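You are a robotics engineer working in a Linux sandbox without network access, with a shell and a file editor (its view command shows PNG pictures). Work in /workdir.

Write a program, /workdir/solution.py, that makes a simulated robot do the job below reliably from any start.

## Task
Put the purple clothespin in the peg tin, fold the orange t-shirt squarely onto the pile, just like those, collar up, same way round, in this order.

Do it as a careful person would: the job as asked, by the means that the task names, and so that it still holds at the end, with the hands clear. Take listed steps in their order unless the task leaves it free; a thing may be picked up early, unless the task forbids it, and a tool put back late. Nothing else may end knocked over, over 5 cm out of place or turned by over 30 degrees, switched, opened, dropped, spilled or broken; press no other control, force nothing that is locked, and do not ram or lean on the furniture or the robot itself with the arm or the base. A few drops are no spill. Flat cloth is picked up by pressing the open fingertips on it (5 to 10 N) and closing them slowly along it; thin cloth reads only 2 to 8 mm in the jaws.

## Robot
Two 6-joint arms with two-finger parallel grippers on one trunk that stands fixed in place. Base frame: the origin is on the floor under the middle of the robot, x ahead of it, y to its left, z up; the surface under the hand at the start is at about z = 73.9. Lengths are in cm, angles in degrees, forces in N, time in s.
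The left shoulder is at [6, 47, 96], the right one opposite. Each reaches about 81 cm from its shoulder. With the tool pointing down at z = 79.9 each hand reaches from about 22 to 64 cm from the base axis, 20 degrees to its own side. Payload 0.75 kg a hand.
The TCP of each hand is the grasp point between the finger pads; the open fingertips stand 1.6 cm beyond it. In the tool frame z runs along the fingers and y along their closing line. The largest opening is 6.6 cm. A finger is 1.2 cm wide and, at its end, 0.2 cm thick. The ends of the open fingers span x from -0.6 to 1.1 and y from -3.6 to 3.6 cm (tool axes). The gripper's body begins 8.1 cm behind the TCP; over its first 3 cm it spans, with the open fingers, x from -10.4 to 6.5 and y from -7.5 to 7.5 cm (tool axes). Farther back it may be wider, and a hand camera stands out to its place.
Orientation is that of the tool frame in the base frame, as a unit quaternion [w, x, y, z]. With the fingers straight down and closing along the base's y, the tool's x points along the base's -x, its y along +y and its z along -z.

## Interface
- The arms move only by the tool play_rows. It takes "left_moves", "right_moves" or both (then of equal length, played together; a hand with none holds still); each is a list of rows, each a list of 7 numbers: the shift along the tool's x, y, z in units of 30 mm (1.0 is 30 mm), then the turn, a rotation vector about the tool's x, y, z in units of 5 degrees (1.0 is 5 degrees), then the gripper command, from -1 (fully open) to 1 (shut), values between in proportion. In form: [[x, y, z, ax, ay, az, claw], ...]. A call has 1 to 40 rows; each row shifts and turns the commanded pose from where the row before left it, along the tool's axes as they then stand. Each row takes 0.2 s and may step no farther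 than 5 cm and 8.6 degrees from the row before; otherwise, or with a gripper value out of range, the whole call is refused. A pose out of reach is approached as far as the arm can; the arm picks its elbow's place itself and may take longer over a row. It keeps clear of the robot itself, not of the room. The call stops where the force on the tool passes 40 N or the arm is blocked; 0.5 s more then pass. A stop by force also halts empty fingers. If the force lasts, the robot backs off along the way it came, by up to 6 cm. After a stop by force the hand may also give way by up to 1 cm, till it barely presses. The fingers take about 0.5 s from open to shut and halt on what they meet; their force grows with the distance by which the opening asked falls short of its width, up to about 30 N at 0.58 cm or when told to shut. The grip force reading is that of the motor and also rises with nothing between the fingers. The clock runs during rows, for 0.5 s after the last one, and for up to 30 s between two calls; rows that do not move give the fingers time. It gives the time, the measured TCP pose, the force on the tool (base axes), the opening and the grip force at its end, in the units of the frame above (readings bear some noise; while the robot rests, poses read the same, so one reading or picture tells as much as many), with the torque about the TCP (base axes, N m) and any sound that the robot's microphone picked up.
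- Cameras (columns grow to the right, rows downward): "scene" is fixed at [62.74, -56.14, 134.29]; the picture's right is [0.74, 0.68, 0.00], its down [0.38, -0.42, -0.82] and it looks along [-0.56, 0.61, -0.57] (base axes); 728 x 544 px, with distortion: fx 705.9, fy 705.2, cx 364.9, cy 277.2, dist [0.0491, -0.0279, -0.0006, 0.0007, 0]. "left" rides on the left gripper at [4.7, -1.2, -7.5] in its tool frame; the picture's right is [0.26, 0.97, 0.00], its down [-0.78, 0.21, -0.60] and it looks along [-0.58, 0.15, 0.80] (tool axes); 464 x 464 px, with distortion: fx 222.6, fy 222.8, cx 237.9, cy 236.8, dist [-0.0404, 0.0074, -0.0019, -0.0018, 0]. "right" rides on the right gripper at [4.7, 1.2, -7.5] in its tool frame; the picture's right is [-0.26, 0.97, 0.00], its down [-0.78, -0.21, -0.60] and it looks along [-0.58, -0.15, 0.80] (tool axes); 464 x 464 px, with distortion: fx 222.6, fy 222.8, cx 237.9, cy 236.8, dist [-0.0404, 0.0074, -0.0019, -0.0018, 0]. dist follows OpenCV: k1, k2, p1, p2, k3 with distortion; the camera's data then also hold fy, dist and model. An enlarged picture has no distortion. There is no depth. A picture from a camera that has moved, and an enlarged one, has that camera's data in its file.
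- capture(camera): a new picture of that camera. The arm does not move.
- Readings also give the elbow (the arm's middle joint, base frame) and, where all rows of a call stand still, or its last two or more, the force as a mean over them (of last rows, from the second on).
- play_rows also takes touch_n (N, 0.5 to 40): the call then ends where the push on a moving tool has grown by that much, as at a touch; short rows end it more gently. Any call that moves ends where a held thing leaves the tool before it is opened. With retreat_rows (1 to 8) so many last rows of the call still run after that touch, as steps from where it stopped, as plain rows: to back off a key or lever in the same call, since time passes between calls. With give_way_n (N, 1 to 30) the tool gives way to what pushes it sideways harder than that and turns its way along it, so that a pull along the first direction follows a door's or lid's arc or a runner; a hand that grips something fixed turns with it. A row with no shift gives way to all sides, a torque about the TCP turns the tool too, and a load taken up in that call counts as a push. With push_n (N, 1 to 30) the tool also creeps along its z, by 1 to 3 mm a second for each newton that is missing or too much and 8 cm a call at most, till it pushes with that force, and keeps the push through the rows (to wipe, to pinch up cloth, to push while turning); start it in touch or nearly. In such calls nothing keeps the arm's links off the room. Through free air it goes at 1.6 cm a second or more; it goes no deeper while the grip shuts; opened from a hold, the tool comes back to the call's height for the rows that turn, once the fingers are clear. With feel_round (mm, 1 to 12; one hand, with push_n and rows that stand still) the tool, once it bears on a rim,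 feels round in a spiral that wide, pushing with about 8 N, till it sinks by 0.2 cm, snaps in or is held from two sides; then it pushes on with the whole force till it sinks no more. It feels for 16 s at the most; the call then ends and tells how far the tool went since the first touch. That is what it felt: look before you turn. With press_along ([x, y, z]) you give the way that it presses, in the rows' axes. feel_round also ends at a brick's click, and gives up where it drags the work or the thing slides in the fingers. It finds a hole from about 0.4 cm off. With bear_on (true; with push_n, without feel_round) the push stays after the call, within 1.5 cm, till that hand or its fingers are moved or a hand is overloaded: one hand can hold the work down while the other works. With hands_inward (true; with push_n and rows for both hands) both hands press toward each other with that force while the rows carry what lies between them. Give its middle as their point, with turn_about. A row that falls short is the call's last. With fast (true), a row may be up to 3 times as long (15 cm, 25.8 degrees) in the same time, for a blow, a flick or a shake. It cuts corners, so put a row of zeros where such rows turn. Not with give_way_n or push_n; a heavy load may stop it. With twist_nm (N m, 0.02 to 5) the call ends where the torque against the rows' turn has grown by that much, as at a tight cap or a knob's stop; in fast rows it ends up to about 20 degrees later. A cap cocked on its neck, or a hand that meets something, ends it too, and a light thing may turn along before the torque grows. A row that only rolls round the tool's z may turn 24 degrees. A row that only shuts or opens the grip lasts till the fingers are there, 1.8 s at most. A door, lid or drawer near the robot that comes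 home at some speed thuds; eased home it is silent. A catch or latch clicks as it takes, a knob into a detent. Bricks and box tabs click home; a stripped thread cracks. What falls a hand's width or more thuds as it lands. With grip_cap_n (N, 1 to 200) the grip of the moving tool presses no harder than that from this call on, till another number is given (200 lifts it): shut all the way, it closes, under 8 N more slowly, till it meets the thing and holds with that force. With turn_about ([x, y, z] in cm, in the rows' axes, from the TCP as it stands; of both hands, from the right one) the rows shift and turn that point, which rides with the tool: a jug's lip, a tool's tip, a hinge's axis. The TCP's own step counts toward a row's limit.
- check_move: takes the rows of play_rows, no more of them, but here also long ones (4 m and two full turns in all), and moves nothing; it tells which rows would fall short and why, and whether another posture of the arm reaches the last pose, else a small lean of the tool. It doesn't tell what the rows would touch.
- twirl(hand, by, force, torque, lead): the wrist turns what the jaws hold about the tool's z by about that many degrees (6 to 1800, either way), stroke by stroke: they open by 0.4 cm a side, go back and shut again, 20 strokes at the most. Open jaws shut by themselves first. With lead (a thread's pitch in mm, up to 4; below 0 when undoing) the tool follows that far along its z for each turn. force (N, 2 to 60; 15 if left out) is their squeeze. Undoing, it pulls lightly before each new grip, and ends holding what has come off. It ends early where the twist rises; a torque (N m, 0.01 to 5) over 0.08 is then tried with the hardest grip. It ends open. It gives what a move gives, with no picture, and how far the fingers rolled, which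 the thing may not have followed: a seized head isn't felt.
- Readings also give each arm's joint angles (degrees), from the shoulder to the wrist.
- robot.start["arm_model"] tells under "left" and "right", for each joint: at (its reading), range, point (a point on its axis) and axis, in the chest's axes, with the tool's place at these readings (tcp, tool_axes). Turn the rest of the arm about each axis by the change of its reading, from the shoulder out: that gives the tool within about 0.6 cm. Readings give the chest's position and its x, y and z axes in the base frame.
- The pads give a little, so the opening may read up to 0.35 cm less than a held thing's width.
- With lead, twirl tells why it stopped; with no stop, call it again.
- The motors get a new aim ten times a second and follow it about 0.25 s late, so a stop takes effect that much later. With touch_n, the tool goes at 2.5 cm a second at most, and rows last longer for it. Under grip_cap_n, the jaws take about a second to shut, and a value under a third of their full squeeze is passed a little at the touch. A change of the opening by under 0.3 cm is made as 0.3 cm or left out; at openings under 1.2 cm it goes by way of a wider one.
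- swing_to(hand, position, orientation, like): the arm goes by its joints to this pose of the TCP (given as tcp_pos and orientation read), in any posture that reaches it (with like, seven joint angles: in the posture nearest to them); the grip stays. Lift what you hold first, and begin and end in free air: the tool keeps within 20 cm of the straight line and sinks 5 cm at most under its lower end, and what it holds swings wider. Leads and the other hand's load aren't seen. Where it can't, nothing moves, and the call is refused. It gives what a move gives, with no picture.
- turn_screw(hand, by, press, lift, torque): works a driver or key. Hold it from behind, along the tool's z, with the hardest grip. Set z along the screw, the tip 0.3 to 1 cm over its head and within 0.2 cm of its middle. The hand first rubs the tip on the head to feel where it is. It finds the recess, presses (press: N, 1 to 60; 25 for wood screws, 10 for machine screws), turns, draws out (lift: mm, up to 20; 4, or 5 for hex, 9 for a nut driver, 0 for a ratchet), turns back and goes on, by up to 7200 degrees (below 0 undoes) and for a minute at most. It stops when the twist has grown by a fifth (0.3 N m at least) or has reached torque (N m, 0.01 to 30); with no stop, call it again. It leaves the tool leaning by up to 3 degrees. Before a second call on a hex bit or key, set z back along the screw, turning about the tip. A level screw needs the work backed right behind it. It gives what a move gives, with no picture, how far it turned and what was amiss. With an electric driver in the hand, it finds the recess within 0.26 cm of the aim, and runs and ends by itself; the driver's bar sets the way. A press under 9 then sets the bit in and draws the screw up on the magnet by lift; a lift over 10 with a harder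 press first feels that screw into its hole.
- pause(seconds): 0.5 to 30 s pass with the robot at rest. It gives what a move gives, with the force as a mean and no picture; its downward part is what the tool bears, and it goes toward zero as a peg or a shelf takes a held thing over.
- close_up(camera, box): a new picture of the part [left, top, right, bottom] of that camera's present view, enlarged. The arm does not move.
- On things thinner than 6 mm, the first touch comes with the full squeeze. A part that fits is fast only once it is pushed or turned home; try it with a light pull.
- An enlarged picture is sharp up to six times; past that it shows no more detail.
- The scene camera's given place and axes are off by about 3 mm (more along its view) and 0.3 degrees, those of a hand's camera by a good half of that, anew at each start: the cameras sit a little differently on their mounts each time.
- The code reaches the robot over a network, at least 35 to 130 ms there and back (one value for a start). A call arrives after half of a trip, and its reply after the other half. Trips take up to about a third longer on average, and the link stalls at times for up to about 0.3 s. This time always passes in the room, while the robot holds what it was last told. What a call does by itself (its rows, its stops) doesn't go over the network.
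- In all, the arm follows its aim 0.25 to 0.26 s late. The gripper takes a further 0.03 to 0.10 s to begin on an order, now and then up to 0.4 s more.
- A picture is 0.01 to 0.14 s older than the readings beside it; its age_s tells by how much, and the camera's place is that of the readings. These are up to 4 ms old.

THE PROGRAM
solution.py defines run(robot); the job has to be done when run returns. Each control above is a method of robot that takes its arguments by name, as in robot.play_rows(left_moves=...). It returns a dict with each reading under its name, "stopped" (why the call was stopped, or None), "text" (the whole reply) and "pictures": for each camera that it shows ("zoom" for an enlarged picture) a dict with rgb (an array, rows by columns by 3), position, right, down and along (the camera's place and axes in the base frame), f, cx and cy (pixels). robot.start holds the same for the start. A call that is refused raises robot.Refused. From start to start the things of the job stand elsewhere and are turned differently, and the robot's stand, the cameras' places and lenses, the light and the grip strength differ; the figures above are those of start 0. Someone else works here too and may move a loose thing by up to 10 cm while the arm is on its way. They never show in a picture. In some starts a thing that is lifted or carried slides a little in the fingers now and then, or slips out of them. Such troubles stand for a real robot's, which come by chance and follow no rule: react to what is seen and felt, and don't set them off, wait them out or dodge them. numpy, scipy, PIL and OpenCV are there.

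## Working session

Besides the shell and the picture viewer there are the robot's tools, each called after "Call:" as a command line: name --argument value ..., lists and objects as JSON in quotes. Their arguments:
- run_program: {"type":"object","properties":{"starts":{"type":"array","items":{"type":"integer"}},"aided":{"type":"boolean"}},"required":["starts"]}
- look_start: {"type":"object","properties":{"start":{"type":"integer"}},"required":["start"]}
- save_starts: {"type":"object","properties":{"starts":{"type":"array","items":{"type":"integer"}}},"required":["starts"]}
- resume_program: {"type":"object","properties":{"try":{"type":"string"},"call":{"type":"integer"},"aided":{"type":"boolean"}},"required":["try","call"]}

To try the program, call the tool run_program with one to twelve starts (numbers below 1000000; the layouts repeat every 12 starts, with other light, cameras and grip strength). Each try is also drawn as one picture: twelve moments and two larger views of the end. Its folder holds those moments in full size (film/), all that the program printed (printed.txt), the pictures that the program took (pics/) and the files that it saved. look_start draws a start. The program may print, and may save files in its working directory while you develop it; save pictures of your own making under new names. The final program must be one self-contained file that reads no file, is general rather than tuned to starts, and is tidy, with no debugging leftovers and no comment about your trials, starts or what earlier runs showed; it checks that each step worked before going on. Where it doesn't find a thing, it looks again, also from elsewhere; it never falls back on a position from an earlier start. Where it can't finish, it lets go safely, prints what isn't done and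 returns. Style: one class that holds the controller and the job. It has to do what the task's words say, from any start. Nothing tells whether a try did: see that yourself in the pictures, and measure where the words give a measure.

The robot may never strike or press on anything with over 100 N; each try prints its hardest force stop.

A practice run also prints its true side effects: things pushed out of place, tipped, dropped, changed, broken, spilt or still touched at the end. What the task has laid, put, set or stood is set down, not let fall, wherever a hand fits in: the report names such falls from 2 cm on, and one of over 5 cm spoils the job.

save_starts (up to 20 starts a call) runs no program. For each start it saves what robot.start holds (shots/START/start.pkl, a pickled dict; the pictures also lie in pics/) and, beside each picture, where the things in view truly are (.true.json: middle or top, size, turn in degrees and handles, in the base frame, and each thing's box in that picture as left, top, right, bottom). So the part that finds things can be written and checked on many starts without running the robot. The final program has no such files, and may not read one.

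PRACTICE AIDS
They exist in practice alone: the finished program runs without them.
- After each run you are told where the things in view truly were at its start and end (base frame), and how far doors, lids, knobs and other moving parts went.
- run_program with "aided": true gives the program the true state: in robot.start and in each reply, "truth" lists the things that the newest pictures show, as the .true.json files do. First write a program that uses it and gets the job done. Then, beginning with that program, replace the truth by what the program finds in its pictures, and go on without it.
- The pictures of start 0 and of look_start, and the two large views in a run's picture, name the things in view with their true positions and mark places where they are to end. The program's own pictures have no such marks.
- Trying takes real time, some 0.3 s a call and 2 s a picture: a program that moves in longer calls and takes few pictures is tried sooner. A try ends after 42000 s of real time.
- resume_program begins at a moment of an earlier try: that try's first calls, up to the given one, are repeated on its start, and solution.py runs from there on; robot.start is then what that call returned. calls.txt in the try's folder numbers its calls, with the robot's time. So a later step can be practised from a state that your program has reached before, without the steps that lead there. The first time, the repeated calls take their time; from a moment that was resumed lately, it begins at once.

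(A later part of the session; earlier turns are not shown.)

View /workdir/pics/m0.png

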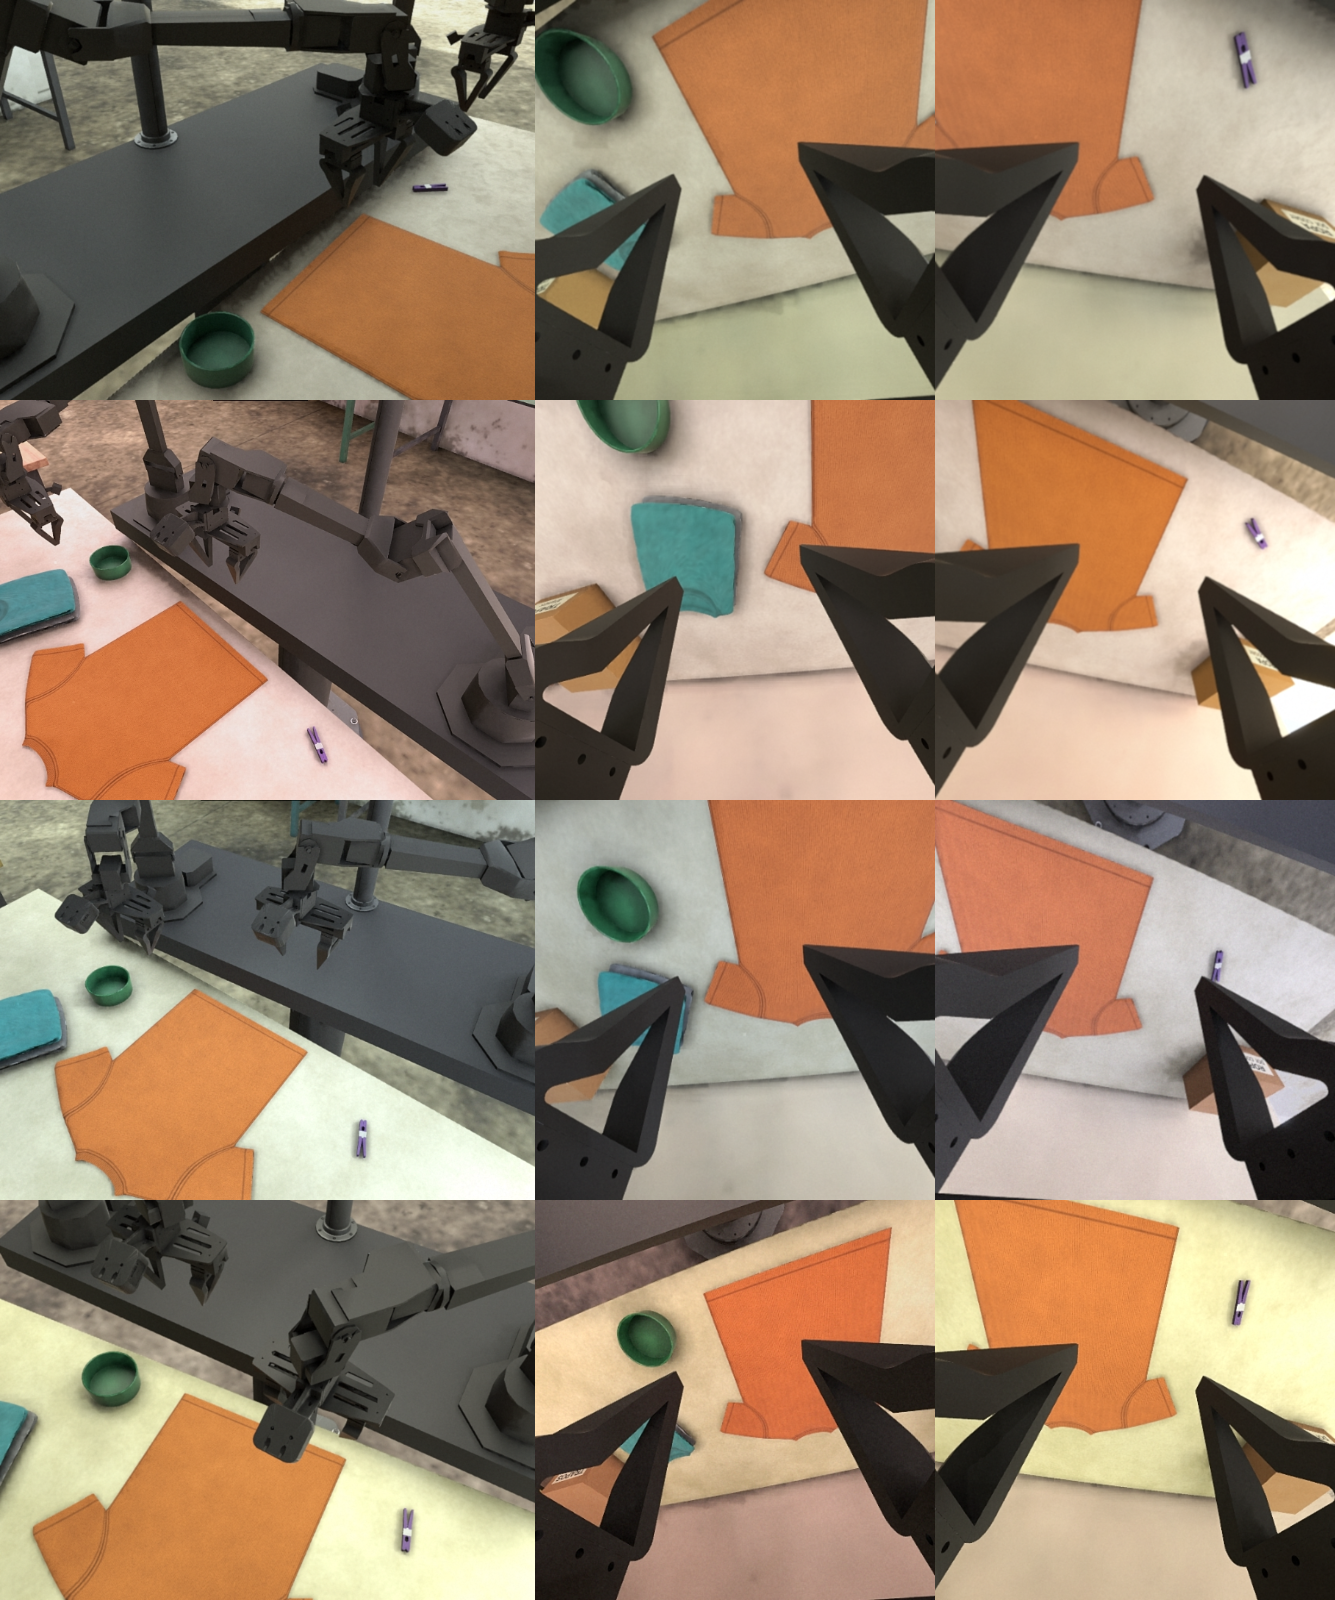

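View /workdir/pics/m1.png

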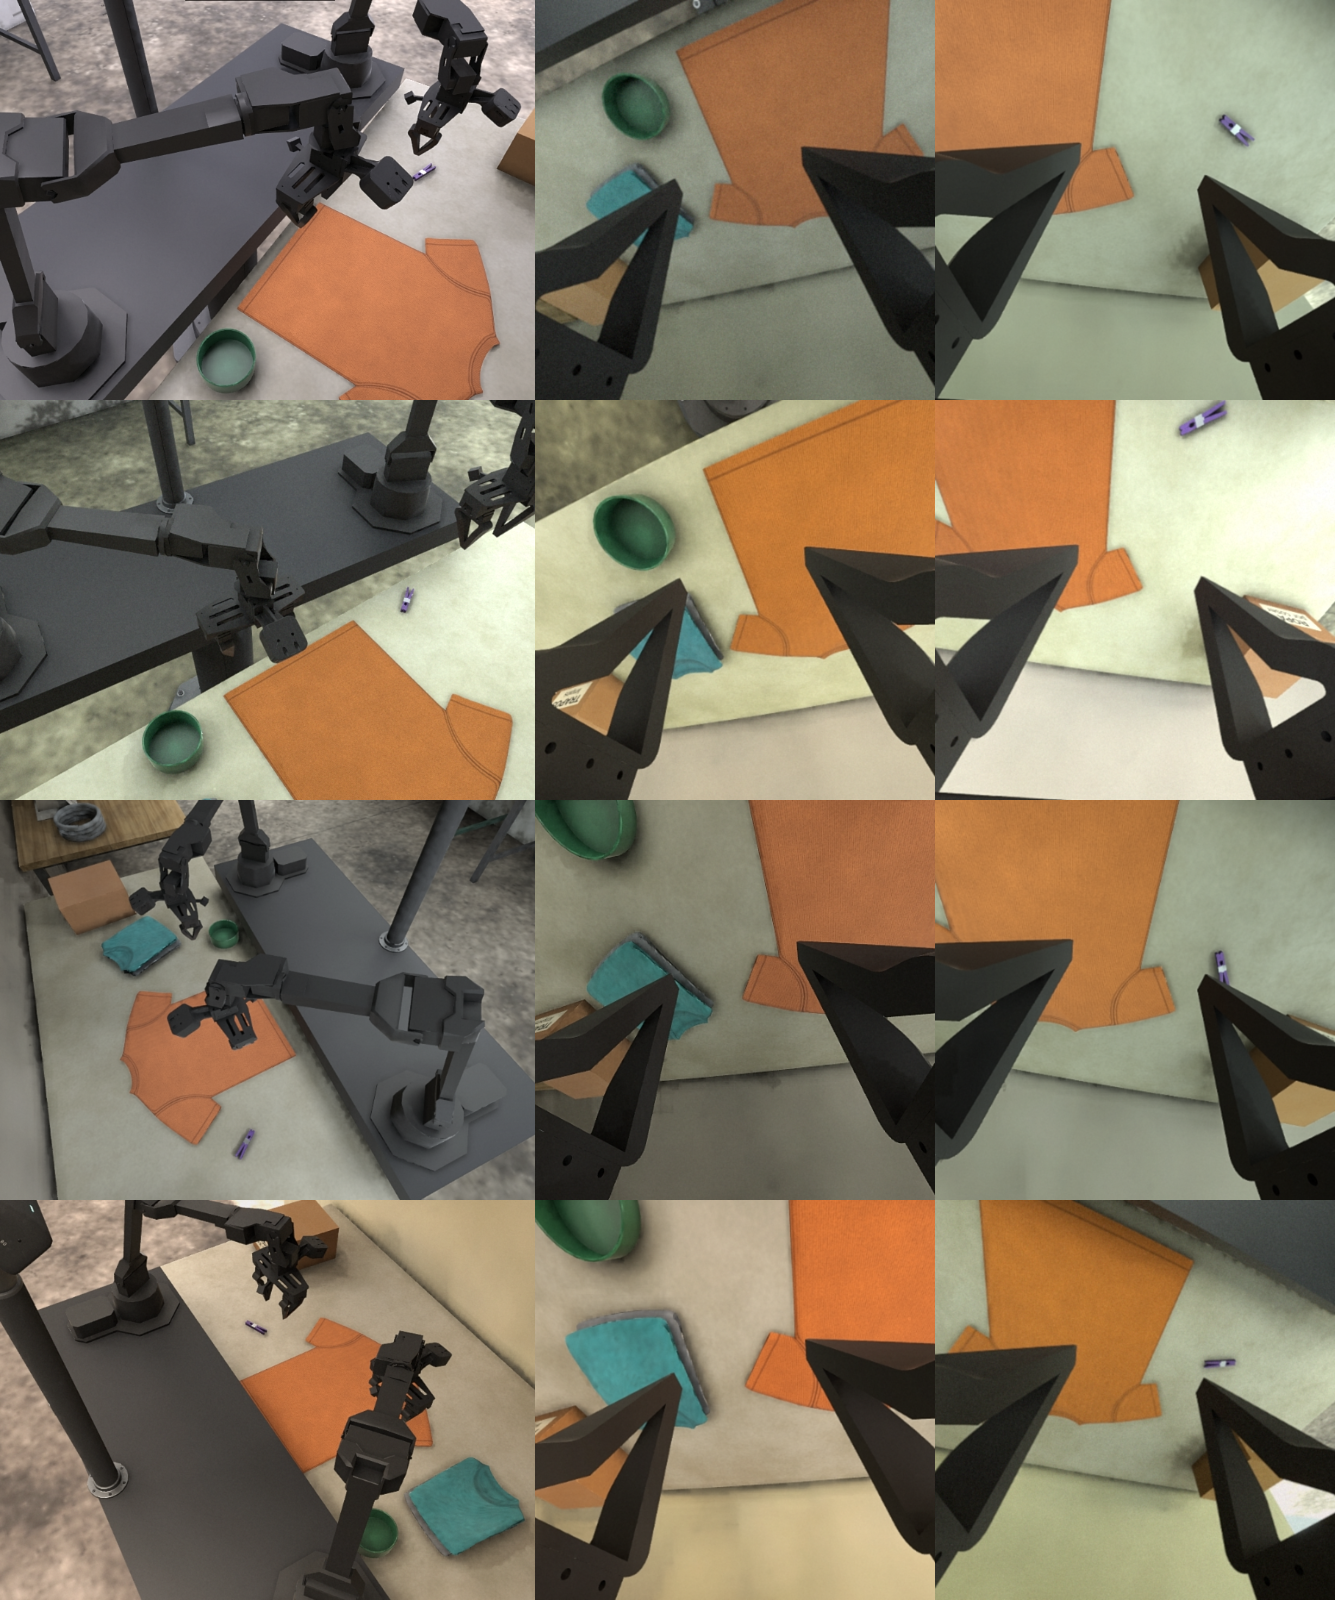

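View /workdir/pics/m2.png

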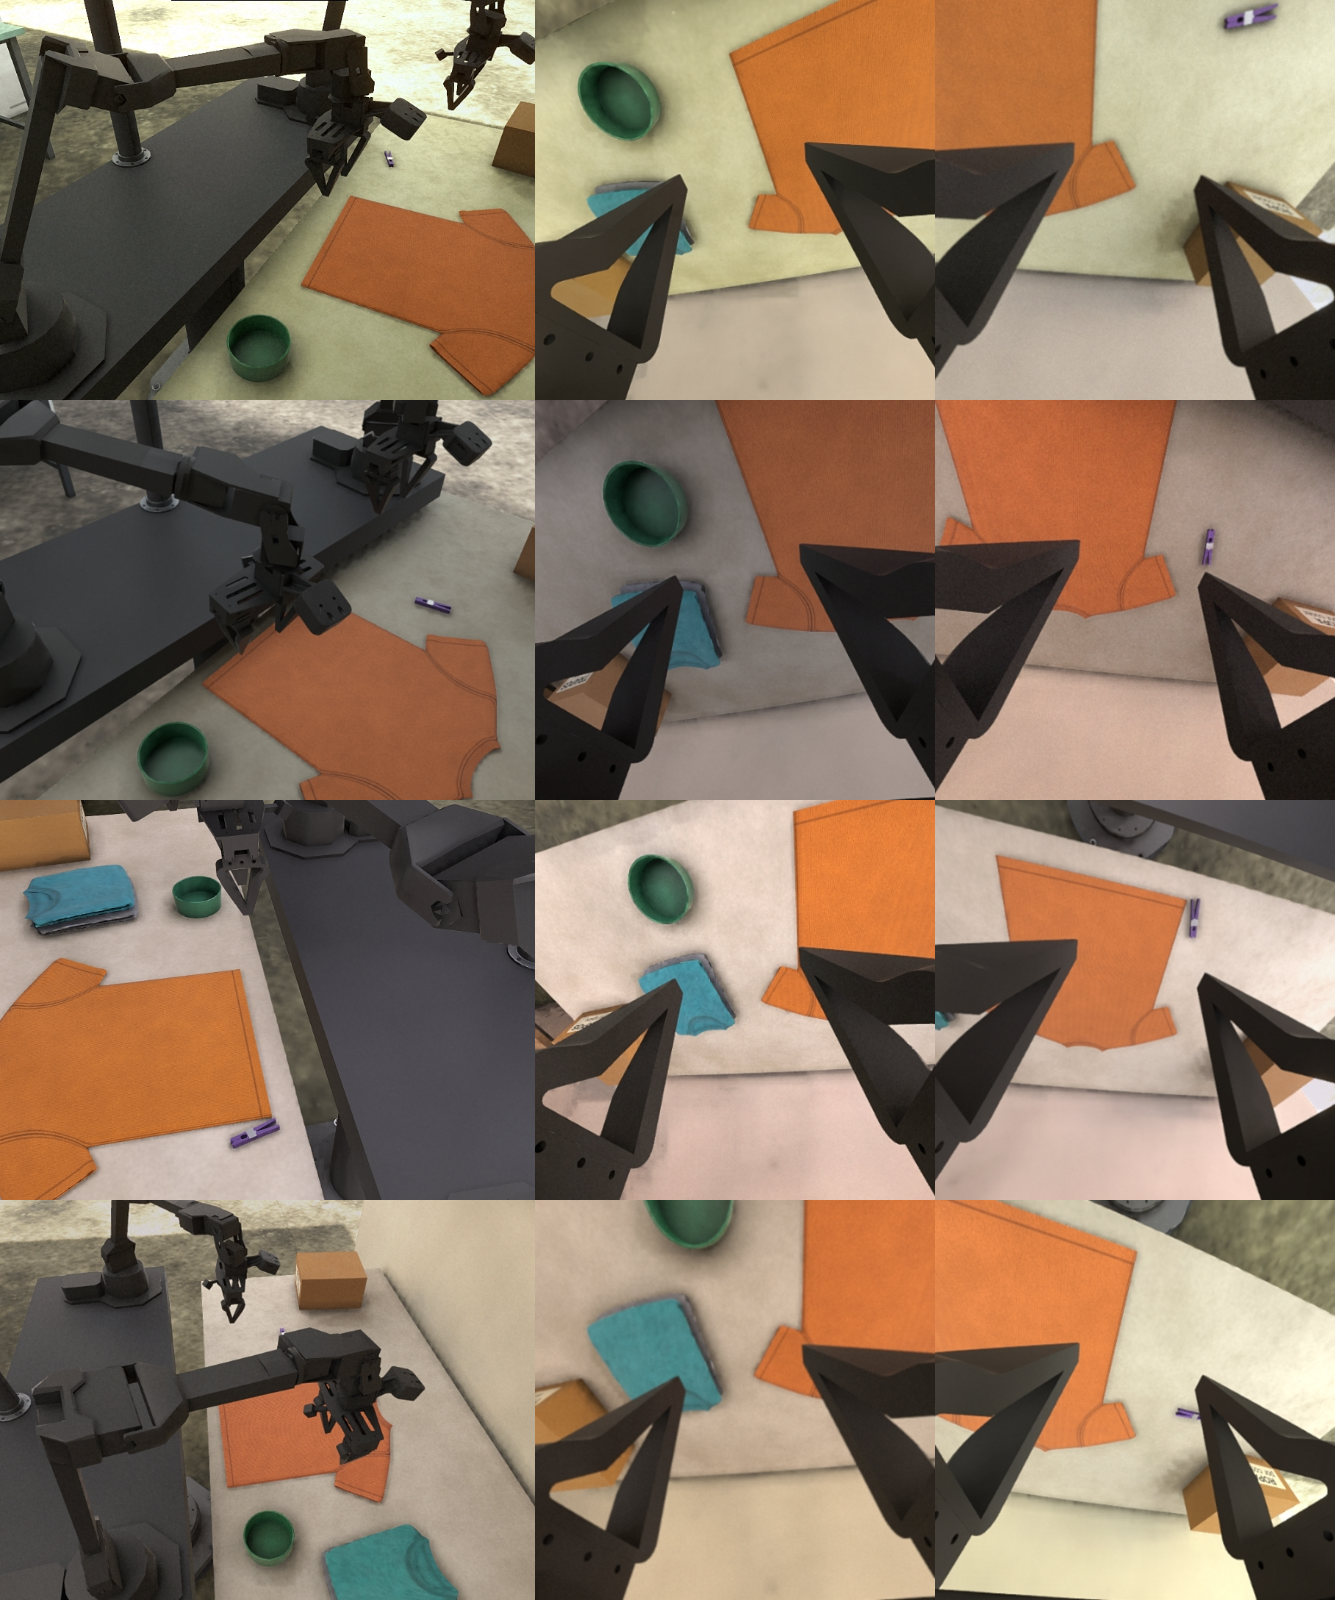

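```bash
cd /workdir; python3 -c "
import json,pickle
for s in range(12):
    t=json.load(open(f'shots/{s}/pics/000_scene.true.json'))['things']
    d=pickle.load(open(f'shots/{s}/start.pkl','rb'))
    print('---',s,d['left_tcp_pos'],d['right_tcp_pos'],d['pictures']['scene']['position'],d['pictures']['scene']['f'],d['pictures']['scene']['rgb'].shape,d['pictures']['left']['f'])
    for x in t:
        if x['name']=='clothespin jaw' or 'top' in x: continue
        print('  ',{k:v for k,v in x.items() if k not in('box','corners','tilt')})
"
```

```text
--- 0 [34.86, 23.04, 101.52] [34.42, -7.3, 98.29] [ 62.74 -56.14 134.29] 705.9 (544, 728, 3) 222.6
   {'name': 'purple clothespin', 'centre': [25.2, 35.2, 74.3], 'size': [7.2, 0.8, 1.0], 'yaw': -132.0, 'foot_top_z': [73.9, 74.8]}
   {'name': 'orange t-shirt', 'centre': [44.4, 4.1, 74.1], 'top_z': 74.9, 'own_corners': [[22.8, -14.5, 74.0], [19.8, 18.6, 74.1], [53.5, 30.3, 74.1], [58.1, -19.9, 74.2]], 'lies_open': 1.0, 'neck': [64.6, 6.0, 74.0]}
   {'name': 'peg tin', 'centre': [24.5, -24.8, 75.9], 'size': [10.4, 10.1, 4.0], 'yaw': -88.0, 'foot_top_z': [73.9, 77.9]}
   {'name': 'folded child t-shirt', 'centre': [48.1, -40.1, 77.0], 'size': [18.9, 22.9, 2.1], 'yaw': -72.0, 'foot_top_z': [75.9, 78.0]}
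   {'name': 'folded child t-shirt', 'centre': [47.9, -39.2, 74.9], 'size': [18.9, 22.9, 2.1], 'yaw': -75.0, 'foot_top_z': [73.6, 76.1]}
--- 1 [28.92, 0.68, 105.2] [42.49, -37.14, 101.47] [ 64.65  43.57 155.26] 589.5 (544, 728, 3) 222.6
   {'name': 'purple clothespin', 'centre': [29.1, 24.8, 74.3], 'size': [7.2, 0.8, 1.0], 'yaw': 60.0, 'foot_top_z': [73.8, 74.8]}
   {'name': 'orange t-shirt', 'centre': [46.8, -11.0, 74.1], 'top_z': 74.6, 'own_corners': [[22.4, -25.9, 74.0], [24.9, 7.3, 74.1], [60.1, 13.3, 74.1], [56.4, -37.1, 74.1]], 'lies_open': 1.0, 'neck': [67.0, -12.5, 74.0]}
   {'name': 'folded child t-shirt', 'centre': [50.0, -51.2, 77.0], 'size': [18.9, 22.9, 2.1], 'yaw': -111.0, 'foot_top_z': [75.9, 78.0]}
   {'name': 'folded child t-shirt', 'centre': [49.9, -50.8, 74.8], 'size': [18.9, 22.9, 2.1], 'yaw': -113.0, 'foot_top_z': [73.6, 76.1]}
   {'name': 'peg tin', 'centre': [26.7, -49.7, 75.9], 'size': [10.4, 10.1, 4.0], 'yaw': -89.0, 'foot_top_z': [73.8, 77.9]}
--- 2 [28.19, 6.31, 105.26] [37.57, -24.07, 101.99] [ 77.84  29.43 154.75] 595.6 (544, 728, 3) 222.6
   {'name': 'purple clothespin', 'centre': [38.0, 25.7, 75.4], 'size': [7.2, 0.8, 1.0], 'yaw': -161.0, 'foot_top_z': [75.0, 75.9]}
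   {'name': 'orange t-shirt', 'centre': [47.2, -10.3, 75.2], 'top_z': 75.9, 'own_corners': [[22.8, -25.1, 75.1], [25.5, 8.1, 75.2], [60.6, 13.9, 75.3], [56.6, -36.4, 75.3]], 'lies_open': 1.0, 'neck': [67.4, -12.0, 75.1]}
   {'name': 'peg tin', 'centre': [33.8, -42.2, 77.0], 'size': [10.4, 10.1, 4.0], 'yaw': -100.0, 'foot_top_z': [75.0, 79.0]}
   {'name': 'folded child t-shirt', 'centre': [55.9, -51.4, 78.1], 'size': [18.9, 22.9, 2.1], 'yaw': -122.0, 'foot_top_z': [77.0, 79.1]}
   {'name': 'folded child t-shirt', 'centre': [55.8, -50.5, 76.0], 'size': [18.9, 22.9, 2.1], 'yaw': -125.0, 'foot_top_z': [74.7, 77.2]}
--- 3 [36.38, 20.65, 105.2] [28.45, -4.43, 107.59] [ 68.21  31.19 162.14] 732.5 (544, 728, 3) 222.6
   {'name': 'purple clothespin', 'centre': [31.1, 38.0, 74.9], 'size': [7.2, 0.8, 1.0], 'yaw': 16.0, 'foot_top_z': [74.4, 75.4]}
   {'name': 'orange t-shirt', 'centre': [48.1, 8.2, 74.7], 'top_z': 75.2, 'own_corners': [[25.9, -9.7, 74.6], [24.0, 23.5, 74.7], [58.1, 34.1, 74.7], [61.0, -16.3, 74.7]], 'lies_open': 1.0, 'neck': [68.3, 9.4, 74.6]}
   {'name': 'peg tin', 'centre': [30.7, -22.7, 76.4], 'size': [10.4, 10.1, 4.0], 'yaw': -94.0, 'foot_top_z': [74.4, 78.5]}
--- 4 [37.86, 17.57, 99.11] [32.39, -14.27, 106.22] [ 50.54 -51.85 156.87] 613.0 (544, 728, 3) 222.6
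   {'name': 'purple clothespin', 'centre': [37.2, 35.0, 74.6], 'size': [7.2, 0.8, 1.0], 'yaw': -107.0, 'foot_top_z': [74.1, 75.0]}
   {'name': 'orange t-shirt', 'centre': [44.5, -4.2, 74.3], 'top_z': 74.9, 'own_corners': [[21.8, -21.6, 74.3], [20.8, 11.7, 74.3], [55.1, 21.4, 74.4], [56.7, -29.0, 74.4]], 'lies_open': 1.0, 'neck': [64.7, -3.5, 74.3]}
   {'name': 'peg tin', 'centre': [27.3, -31.2, 76.1], 'size': [10.4, 10.1, 4.0], 'yaw': -84.0, 'foot_top_z': [74.1, 78.1]}
--- 5 [40.17, 31.36, 106.8] [34.49, -6.52, 97.4] [ 73.31 -23.91 156.87] 645.1 (544, 728, 3) 222.6
   {'name': 'purple clothespin', 'centre': [26.3, 36.7, 74.4], 'size': [7.2, 0.8, 1.0], 'yaw': -52.0, 'foot_top_z': [73.9, 74.8]}
   {'name': 'orange t-shirt', 'centre': [49.7, 8.4, 74.1], 'top_z': 74.7, 'own_corners': [[28.3, -10.5, 74.1], [25.0, 22.7, 74.1], [58.6, 34.6, 74.2], [63.6, -15.6, 74.2]], 'lies_open': 1.0, 'neck': [69.8, 10.4, 74.0]}
   {'name': 'peg tin', 'centre': [33.4, -22.3, 75.9], 'size': [10.4, 10.1, 4.0], 'yaw': -84.0, 'foot_top_z': [73.9, 77.9]}
   {'name': 'folded child t-shirt', 'centre': [56.6, -28.0, 77.0], 'size': [18.9, 22.9, 2.1], 'yaw': -86.0, 'foot_top_z': [76.0, 78.0]}
   {'name': 'folded child t-shirt', 'centre': [56.4, -27.9, 74.9], 'size': [18.9, 22.9, 2.1], 'yaw': -89.0, 'foot_top_z': [73.6, 76.1]}
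--- 6 [37.91, 17.59, 99.02] [37.82, -17.39, 98.87] [ 45.41  51.66 163.62] 460.3 (544, 728, 3) 222.6
   {'name': 'purple clothespin', 'centre': [44.2, 34.0, 73.8], 'size': [7.2, 0.8, 1.0], 'yaw': -143.0, 'foot_top_z': [73.3, 74.2]}
   {'name': 'orange t-shirt', 'centre': [45.9, 3.0, 73.5], 'top_z': 74.3, 'own_corners': [[23.6, -14.9, 73.5], [21.8, 18.4, 73.5], [56.0, 28.8, 73.6], [58.7, -21.6, 73.6]], 'lies_open': 1.0, 'neck': [66.1, 4.1, 73.4]}
   {'name': 'peg tin', 'centre': [24.6, -33.2, 75.3], 'size': [10.4, 10.1, 4.0], 'yaw': -102.0, 'foot_top_z': [73.3, 77.3]}
   {'name': 'folded child t-shirt', 'centre': [53.0, -40.2, 76.4], 'size': [18.9, 22.9, 2.1], 'yaw': -66.0, 'foot_top_z': [75.4, 77.4]}
   {'name': 'folded child t-shirt', 'centre': [52.7, -40.0, 74.3], 'size': [18.9, 22.9, 2.1], 'yaw': -68.0, 'foot_top_z': [73.0, 75.5]}
--- 7 [27.64, 8.68, 106.2] [38.67, -22.05, 95.93] [-16.94 -65.61 190.66] 724.2 (544, 728, 3) 222.6
   {'name': 'purple clothespin', 'centre': [34.4, 32.3, 73.5], 'size': [7.2, 0.8, 1.0], 'yaw': 114.0, 'foot_top_z': [73.0, 74.0]}
   {'name': 'orange t-shirt', 'centre': [43.0, 0.4, 73.3], 'top_z': 73.9, 'own_corners': [[19.7, -16.0, 73.2], [20.1, 17.3, 73.3], [54.8, 25.5, 73.3], [54.2, -25.0, 73.3]], 'lies_open': 1.0, 'neck': [63.3, 0.2, 73.2]}
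   {'name': 'peg tin', 'centre': [26.0, -37.4, 75.1], 'size': [10.4, 10.1, 4.0], 'yaw': -103.0, 'foot_top_z': [73.0, 77.1]}
   {'name': 'folded child t-shirt', 'centre': [48.7, -42.5, 76.2], 'size': [18.9, 22.9, 2.1], 'yaw': -93.0, 'foot_top_z': [75.1, 77.2]}
   {'name': 'folded child t-shirt', 'centre': [48.5, -42.4, 74.0], 'size': [18.9, 22.9, 2.1], 'yaw': -95.0, 'foot_top_z': [72.8, 75.3]}
--- 8 [43.02, 31.29, 101.26] [34.25, -7.95, 100.22] [ 55.96 -64.22 139.27] 623.2 (544, 728, 3) 222.6
   {'name': 'purple clothespin', 'centre': [28.4, 46.8, 74.1], 'size': [7.2, 0.8, 1.0], 'yaw': -62.0, 'foot_top_z': [73.6, 74.6]}
   {'name': 'orange t-shirt', 'centre': [50.4, 11.2, 73.8], 'top_z': 74.5, 'own_corners': [[29.0, -7.8, 73.8], [25.6, 25.4, 73.8], [59.2, 37.5, 73.9], [64.4, -12.8, 73.9]], 'lies_open': 1.0, 'neck': [70.5, 13.3, 73.8]}
   {'name': 'peg tin', 'centre': [30.3, -25.0, 75.6], 'size': [10.4, 10.1, 4.0], 'yaw': -102.0, 'foot_top_z': [73.6, 77.6]}
   {'name': 'folded child t-shirt', 'centre': [55.1, -36.7, 76.7], 'size': [18.9, 22.9, 2.1], 'yaw': -98.0, 'foot_top_z': [75.7, 77.8]}
   {'name': 'folded child t-shirt', 'centre': [54.9, -36.9, 74.6], 'size': [18.9, 22.9, 2.1], 'yaw': -100.0, 'foot_top_z': [73.4, 75.8]}
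--- 9 [34.14, 9.28, 104.26] [36.02, -20.91, 97.06] [ 70.28 -53.81 144.66] 685.1 (544, 728, 3) 222.6
   {'name': 'purple clothespin', 'centre': [38.7, 24.7, 74.5], 'size': [7.2, 0.8, 1.0], 'yaw': -160.0, 'foot_top_z': [74.0, 75.0]}
   {'name': 'orange t-shirt', 'centre': [43.0, -3.7, 74.3], 'top_z': 74.8, 'own_corners': [[21.6, -22.5, 74.2], [18.4, 10.6, 74.3], [52.0, 22.5, 74.3], [56.9, -27.7, 74.3]], 'lies_open': 1.0, 'neck': [63.2, -1.8, 74.2]}
   {'name': 'peg tin', 'centre': [31.1, -35.1, 76.1], 'size': [10.4, 10.1, 4.0], 'yaw': -87.0, 'foot_top_z': [74.0, 78.1]}
   {'name': 'folded child t-shirt', 'centre': [54.0, -44.1, 77.2], 'size': [18.9, 22.9, 2.1], 'yaw': -100.0, 'foot_top_z': [76.1, 78.2]}
   {'name': 'folded child t-shirt', 'centre': [53.8, -43.8, 75.0], 'size': [18.9, 22.9, 2.1], 'yaw': -103.0, 'foot_top_z': [73.8, 76.3]}
--- 10 [28.25, 6.36, 106.5] [35.13, -22.65, 105.99] [ 34.38  59.99 140.91] 720.1 (544, 728, 3) 222.6
   {'name': 'purple clothespin', 'centre': [29.5, 20.2, 74.3], 'size': [7.2, 0.8, 1.0], 'yaw': 17.0, 'foot_top_z': [73.8, 74.8]}
   {'name': 'orange t-shirt', 'centre': [49.9, 0.9, 74.1], 'top_z': 74.6, 'own_corners': [[26.9, -15.9, 74.0], [26.6, 17.4, 74.1], [61.2, 26.2, 74.1], [61.6, -24.3, 74.1]], 'lies_open': 1.0, 'neck': [70.2, 1.0, 74.0]}
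   {'name': 'peg tin', 'centre': [32.9, -38.8, 75.8], 'size': [10.4, 10.1, 4.0], 'yaw': -73.0, 'foot_top_z': [73.8, 77.9]}
   {'name': 'folded child t-shirt', 'centre': [57.8, -42.6, 77.0], 'size': [18.9, 22.9, 2.1], 'yaw': -80.0, 'foot_top_z': [75.9, 78.0]}
   {'name': 'folded child t-shirt', 'centre': [57.8, -41.7, 74.8], 'size': [18.9, 22.9, 2.1], 'yaw': -83.0, 'foot_top_z': [73.6, 76.1]}
--- 11 [34.59, 6.74, 99.0] [45.94, -38.22, 101.21] [ 26.06 -72.72 154.28] 515.8 (544, 728, 3) 222.6
   {'name': 'purple clothespin', 'centre': [52.8, 24.0, 74.5], 'size': [7.2, 0.8, 1.0], 'yaw': 88.0, 'foot_top_z': [74.0, 74.9]}
   {'name': 'orange t-shirt', 'centre': [50.6, -12.0, 74.2], 'top_z': 74.8, 'own_corners': [[26.6, -27.5, 74.2], [28.3, 5.8, 74.2], [63.4, 12.6, 74.3], [60.7, -37.8, 74.3]], 'lies_open': 1.0, 'neck': [70.8, -13.1, 74.2]}
   {'name': 'peg tin', 'centre': [33.3, -41.8, 76.0], 'size': [10.4, 10.1, 4.0], 'yaw': -91.0, 'foot_top_z': [74.0, 78.0]}
   {'name': 'folded child t-shirt', 'centre': [54.3, -55.1, 77.1], 'size': [18.9, 22.9, 2.1], 'yaw': -87.0, 'foot_top_z': [76.1, 78.1]}
   {'name': 'folded child t-shirt', 'centre': [54.3, -54.3, 75.0], 'size': [18.9, 22.9, 2.1], 'yaw': -90.0, 'foot_top_z': [73.7, 76.2]}
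```

```bash
cd /workdir; mkdir -p dev; cat > dev/u.py <<'EOF'
import cv2,numpy as np,json,pickle
def K(p): return np.array([[p['f'],0,p['cx']],[0,p.get('fy',p['f']),p['cy']],[0,0,1.]])
def Rm(p): return np.array([p['right'],p['down'],p['along']],float)
def dist(p): return np.array(p.get('dist',[0]*5),float)
def proj(p,X):
    X=np.asarray(X,float); sh=X.shape[:-1]
    c=(X.reshape(-1,3)-np.array(p['position']))@Rm(p).T
    z=np.maximum(c[:,2],1e-3); x=c[:,0]/z;y=c[:,1]/z
    k1,k2,p1,p2,k3=dist(p); r=np.minimum(x*x+y*y,3)
    s=1+k1*r+k2*r*r+k3*r**3
    u=x*s+2*p1*x*y+p2*(r+2*x*x); v=y*s+p1*(r+2*y*y)+2*p2*x*y
    o=np.stack([p['f']*u+p['cx'],p.get('fy',p['f'])*v+p['cy']],-1)
    o[(c[:,2]<1e-3)|(r>=3)]=-1e4
    return o.reshape(*sh,2)
def rays(p,uv):
    n=cv2.undistortPoints(np.asarray(uv,float).reshape(-1,1,2),K(p),dist(p)).reshape(-1,2)
    return np.c_[n,np.ones(len(n))]@Rm(p)
def back(p,uv,z):
    d=rays(p,uv);o=np.array(p['position'])
    return o+d*((z-o[2])/d[:,2])[:,None]
def ortho(p,z,x0=5,x1=95,y0=-80,y1=70,s=8):
    xs=x1-np.arange(int((x1-x0)*s))/s; ys=y1-np.arange(int((y1-y0)*s))/s
    X,Y=np.meshgrid(xs,ys,indexing='ij')
    uv=proj(p,np.stack([X,Y,np.full_like(X,z)],-1)).astype(np.float32)
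    return cv2.remap(p['rgb'],uv[...,0],uv[...,1],cv2.INTER_LINEAR)
def grid(im,x1=95,y1=70,s=8,step=10):
    im=im.copy()
    for x in range(-20,130,step):
        r=int(round((x1-x)*s)); 
        if 0<=r<im.shape[0]:
            im[r,::4]=(255,255,0); cv2.putText(im,str(x),(2,r-2),0,.4,(255,255,0))
    for y in range(-100,100,step):
        c=int(round((y1-y)*s))
        if 0<=c<im.shape[1]:
            im[::4,c]=(255,255,0); cv2.putText(im,str(y),(c+2,10),0,.4,(255,255,0))
    return im
def load(path):
    p=json.load(open(path[:-4]+'.json')); p['rgb']=cv2.imread(path)[...,::-1].copy(); return p
def save(n,im): cv2.imwrite('/workdir/pics/'+n+'.png',np.ascontiguousarray(im[...,::-1]) if im.ndim==3 else im)
def start(s): return pickle.load(open(f'/workdir/shots/{s}/start.pkl','rb'))
def truth(s,c='scene'): return json.load(open(f'/workdir/shots/{s}/pics/000_{c}.true.json'))['things']
EOF
cd dev; python3 -c "
from u import *
rows=[]
for s in [1,2,3,10]:
    d=start(s); t=truth(s)
    sh=[x for x in t if x['name']=='orange t-shirt'][0]; pg=t[0]
    P=np.array(sh['own_corners']+[sh['neck'],pg['centre']])
    r=[]
    for c in ['scene','right','left']:
        p=d['pictures'][c]; o=grid(ortho(p,P[0,2],s=4),s=4)
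        for q in P: cv2.circle(o,(int((70-q[1])*4),int((95-q[0])*4)),2,(0,0,255),-1)
        r.append(o)
    rows.append(np.hstack(r))
save('a',np.vstack(rows))
a=start(2)['pictures']['scene']['rgb'][400:544,60:280]; b=start(7)['pictures']['scene']['rgb'][345:489,508:728]
save('b',cv2.resize(np.hstack([a,b]),None,fx=4,fy=4,interpolation=cv2.INTER_CUBIC))
"
```

```text
(no output)
```

View /workdir/pics/a.png

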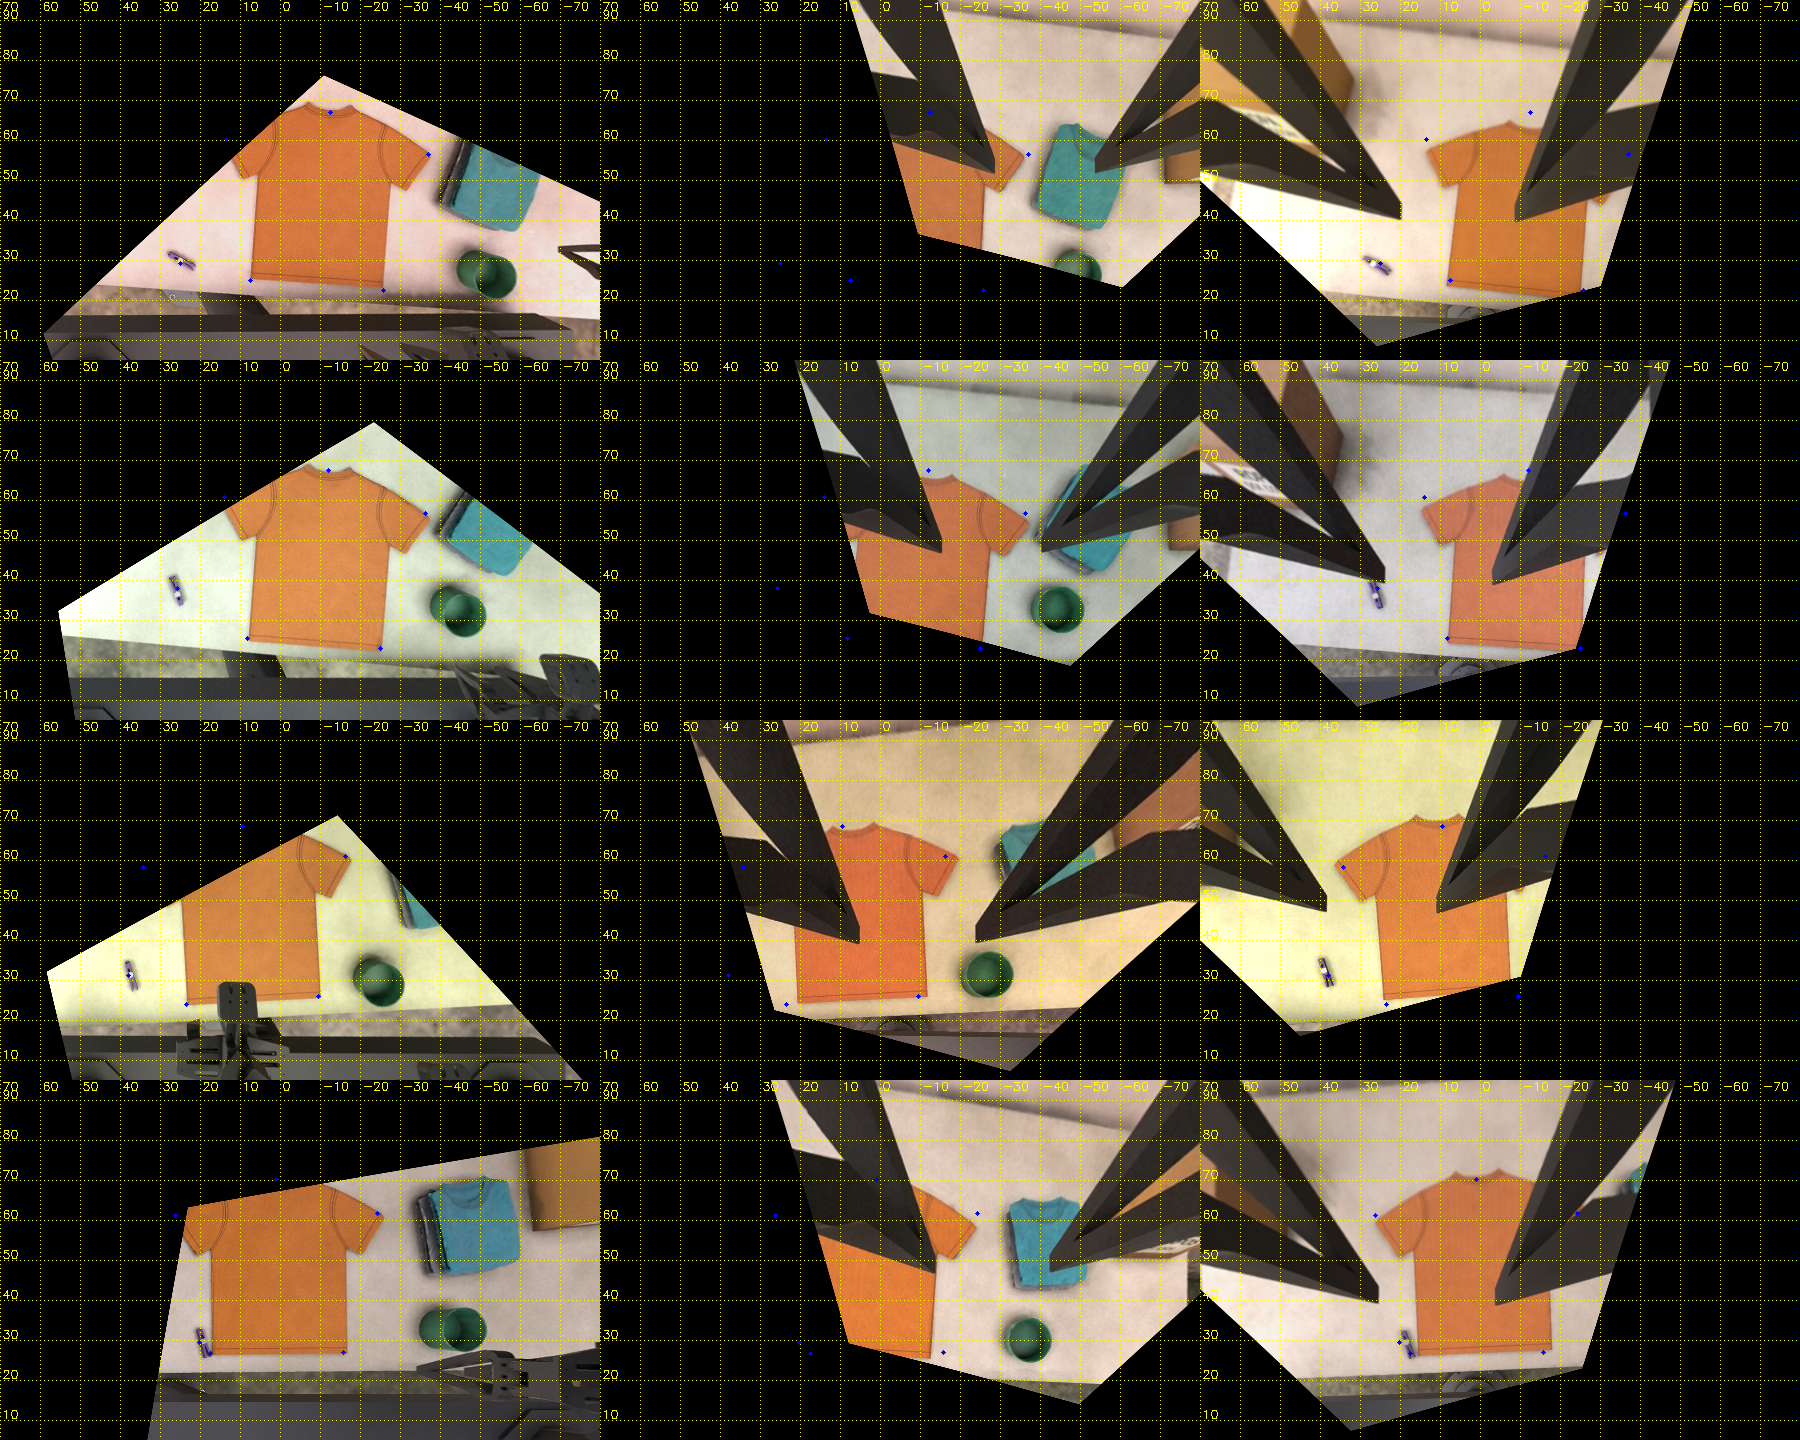

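View /workdir/pics/b.png

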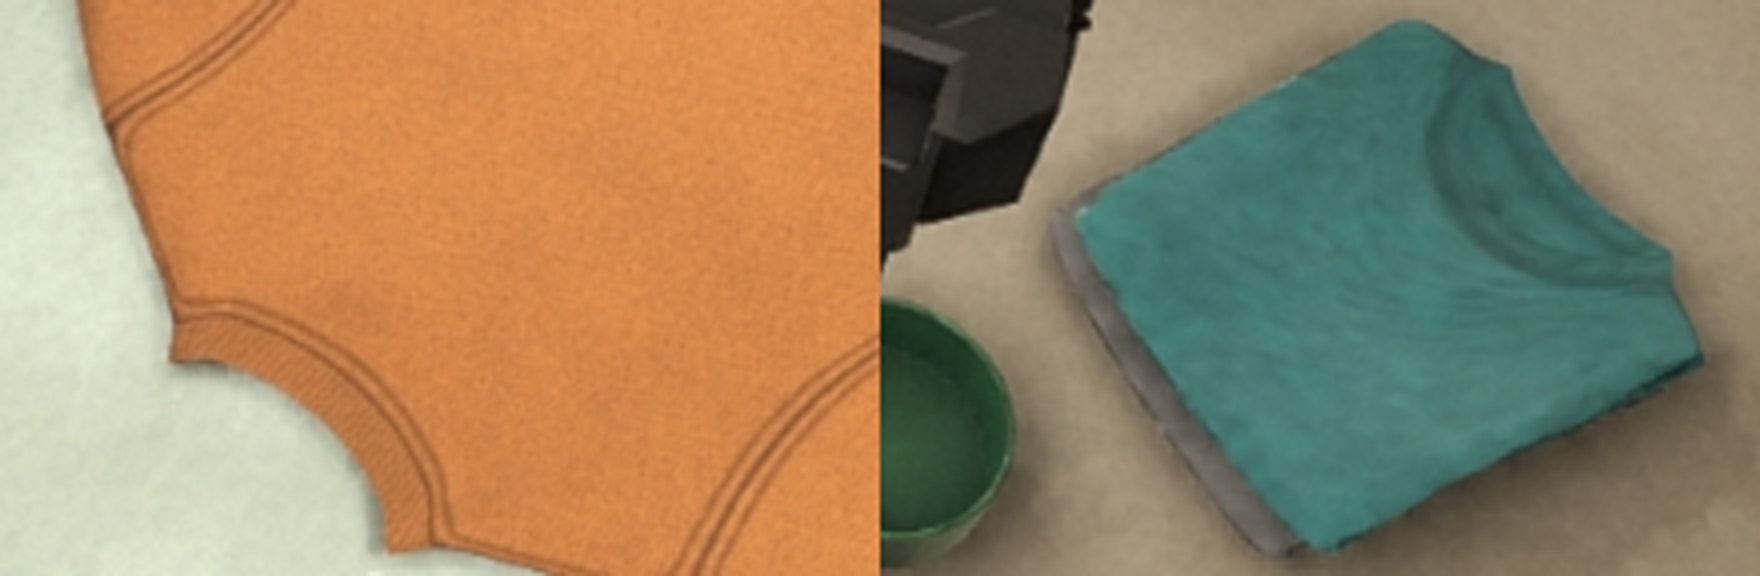

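```bash
cd /workdir; cat > dev/base.py <<'EOF'
import time, pickle
import numpy as np
import cv2
from scipy.spatial.transform import Rotation as Rot

HANDS = ("left", "right")
SHOULDER = {"left": np.array([6., 47., 96.]), "right": np.array([6., -47., 96.])}
DOWN = Rot.from_matrix(np.diag([-1., 1., -1.]))

def pose_R(yaw=0., lean=0., toward=0.):
    a = np.radians(toward)
    return Rot.from_rotvec(np.radians(lean) * np.array([np.sin(a), -np.cos(a), 0])) * Rot.from_euler("z", yaw, degrees=True) * DOWN

class Ctl:
    def __init__(self, robot):
        self.robot = robot
        self.last = robot.start
        self.cmd = {h: self.pose(h) for h in HANDS}
        self.grip = {h: (-1. if robot.start[h+"_finger_gap"] > 2 else 1.) for h in HANDS}
        self.log = []
        self.n = 0
    def pose(self, h):
        q = self.last[h + "_orientation"]
        return np.array(self.last[h + "_tcp_pos"], float), Rot.from_quat(q[1:] + q[:1])
    def note(self, r, tag, hands=HANDS):
        self.n += 1
        if "left_tcp_pos" in r: self.last = r
        self.log.append((tag, r, {h: (self.cmd[h][0].copy(), self.cmd[h][1].as_matrix()) for h in HANDS}))
        s = f"{self.n} {tag} t={r.get('time_s')} stop={r.get('stopped')}"
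        for h in hands:
            p, R = self.pose(h)
            s += f"\n    {h[0]} p={p.round(2)} d={(p-self.cmd[h][0]).round(2)} dr={np.degrees((R*self.cmd[h][1].inv()).as_rotvec()).round(1)} F={self.last[h+'_force']} gap={self.last[h+'_finger_gap']} g={self.last[h+'_grasp_force']} q={self.last[h+'_joint angles']}"
        print(s)
        return r
    def rows(self, h, path):
        p, R = self.cmd[h]; out = []
        for q, S, g in path:
            out.append([*(R.inv().apply(q - p) / 3), *(np.degrees((R.inv() * S).as_rotvec()) / 5), g])
            p, R = q, S
        return [[float(v) for v in r] for r in out]
    def play(self, paths, tag="play", **kw):
        n = len(next(iter(paths.values())))
        for i in range(0, n, 40):
            args = {h + "_moves": self.rows(h, P[i:i+40]) for h, P in paths.items()}
            r = self.robot.play_rows(**args, **kw)
            for h, P in paths.items():
                e = P[i:i+40][-1]; self.cmd[h] = (np.array(e[0]), e[1]); self.grip[h] = e[2]
            self.note(r, tag, list(paths))
            if r["stopped"]: break
        return r
    def line(self, h, p, R, n, g=None, a=None):
        p0, R0 = a or self.cmd[h]
        R = R0 if R is None else R
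        w = (R * R0.inv()).as_rotvec()
        g = self.grip[h] if g is None else g
        return [(p0 + (np.array(p) - p0) * t, Rot.from_rotvec(w * t) * R0, g) for t in np.arange(1, n + 1) / n]
    def go(self, step=4., hold=0, tag="go", kw={}, **T):
        n = 1
        for h, t in T.items():
            n = max(n, np.linalg.norm(np.array(t[0]) - self.cmd[h][0]) / step)
            if t[1] is not None: n = max(n, np.degrees((t[1] * self.cmd[h][1].inv()).magnitude()) / 8.)
        n = int(np.ceil(n))
        P = {h: self.line(h, t[0], t[1], n, t[2] if len(t) > 2 else None) for h, t in T.items()}
        return self.play({h: v + v[-1:] * hold for h, v in P.items()}, tag, **kw)
    def snap(self, c):
        r = self.robot.capture(camera=c)
        self.note(r, "snap " + c, [])
        return r["pictures"][c]
    def dump(self):
        pickle.dump(self.log, open("log.pkl", "wb"))
EOF
cat dev/base.py - > solution.py <<'EOF'

def run(robot):
    c = Ctl(robot)
    try:
        t0=time.time()
        sh=[x for x in robot.start["truth"] if x["name"]=="orange t-shirt"][0]
        C=np.array(sh["own_corners"]); z=C[0,2]-0.15
        for i in range(3):
            r=c.go(left=c.cmd["left"], right=c.cmd["right"], tag="zero")
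        print(r["text"], list(r), list(r["pictures"]))
        c.go(left=([30,20,120],pose_R()), right=([30,-35,120],pose_R()))
        c.go(left=c.cmd["left"], right=c.cmd["right"], tag="zero")
        print("wall",time.time()-t0)
        for k in ("left","right","scene"): c.snap(k)
        print(c.log[-1][1]["text"])
        print("wall",time.time()-t0)
        for p,R in [([60,0,76],pose_R()),([60,0,76],pose_R(0,40,-40)),([25,-25,76],pose_R(0,45,-75)),([40,20,76],pose_R(170))]:
            r=robot.check_move(left_moves=c.rows("left",[(np.array(p,float),R,-1)])); print(r["text"], list(r))
        g=C[1]+np.array([16,-4.5,0]); g[2]=z+4
        c.go(left=(g,pose_R()))
        c.go(left=c.cmd["left"], hold=2, tag="zero")
        c.snap("left")
        r=c.go(left=(g-[0,0,4],None), step=.5, kw=dict(touch_n=4), tag="touch"); print(r["text"])
        c.cmd["left"]=c.pose("left")
        r=c.go(left=c.cmd["left"], hold=2, tag="zero")
        p,R=c.cmd["left"]
        r=c.play({"left":[(p,R,-1)]*4+[(p,R,x) for x in np.linspace(-1,1,12)]+[(p,R,1)]*3}, "pinch", push_n=7); print(r["text"])
        c.cmd["left"]=c.pose("left")
        c.snap("left"); c.snap("scene")
        p,R=c.cmd["left"]
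        c.go(left=(p+[0,-2,5],None), step=1)
        c.snap("left"); c.snap("scene")
        c.go(left=(p+[0,-6,7],None), step=1)
        c.snap("scene")
        c.go(left=(p+[0,-11,2],None), step=1)
        c.snap("scene")
        c.go(left=(p+[0,-11,2],None,0), hold=3)
        c.go(left=(p+[0,-11,22],None,0))
        c.snap("scene")
        print("wall",time.time()-t0)
    finally:
        c.dump()
EOF
```

```text
(no output)
```

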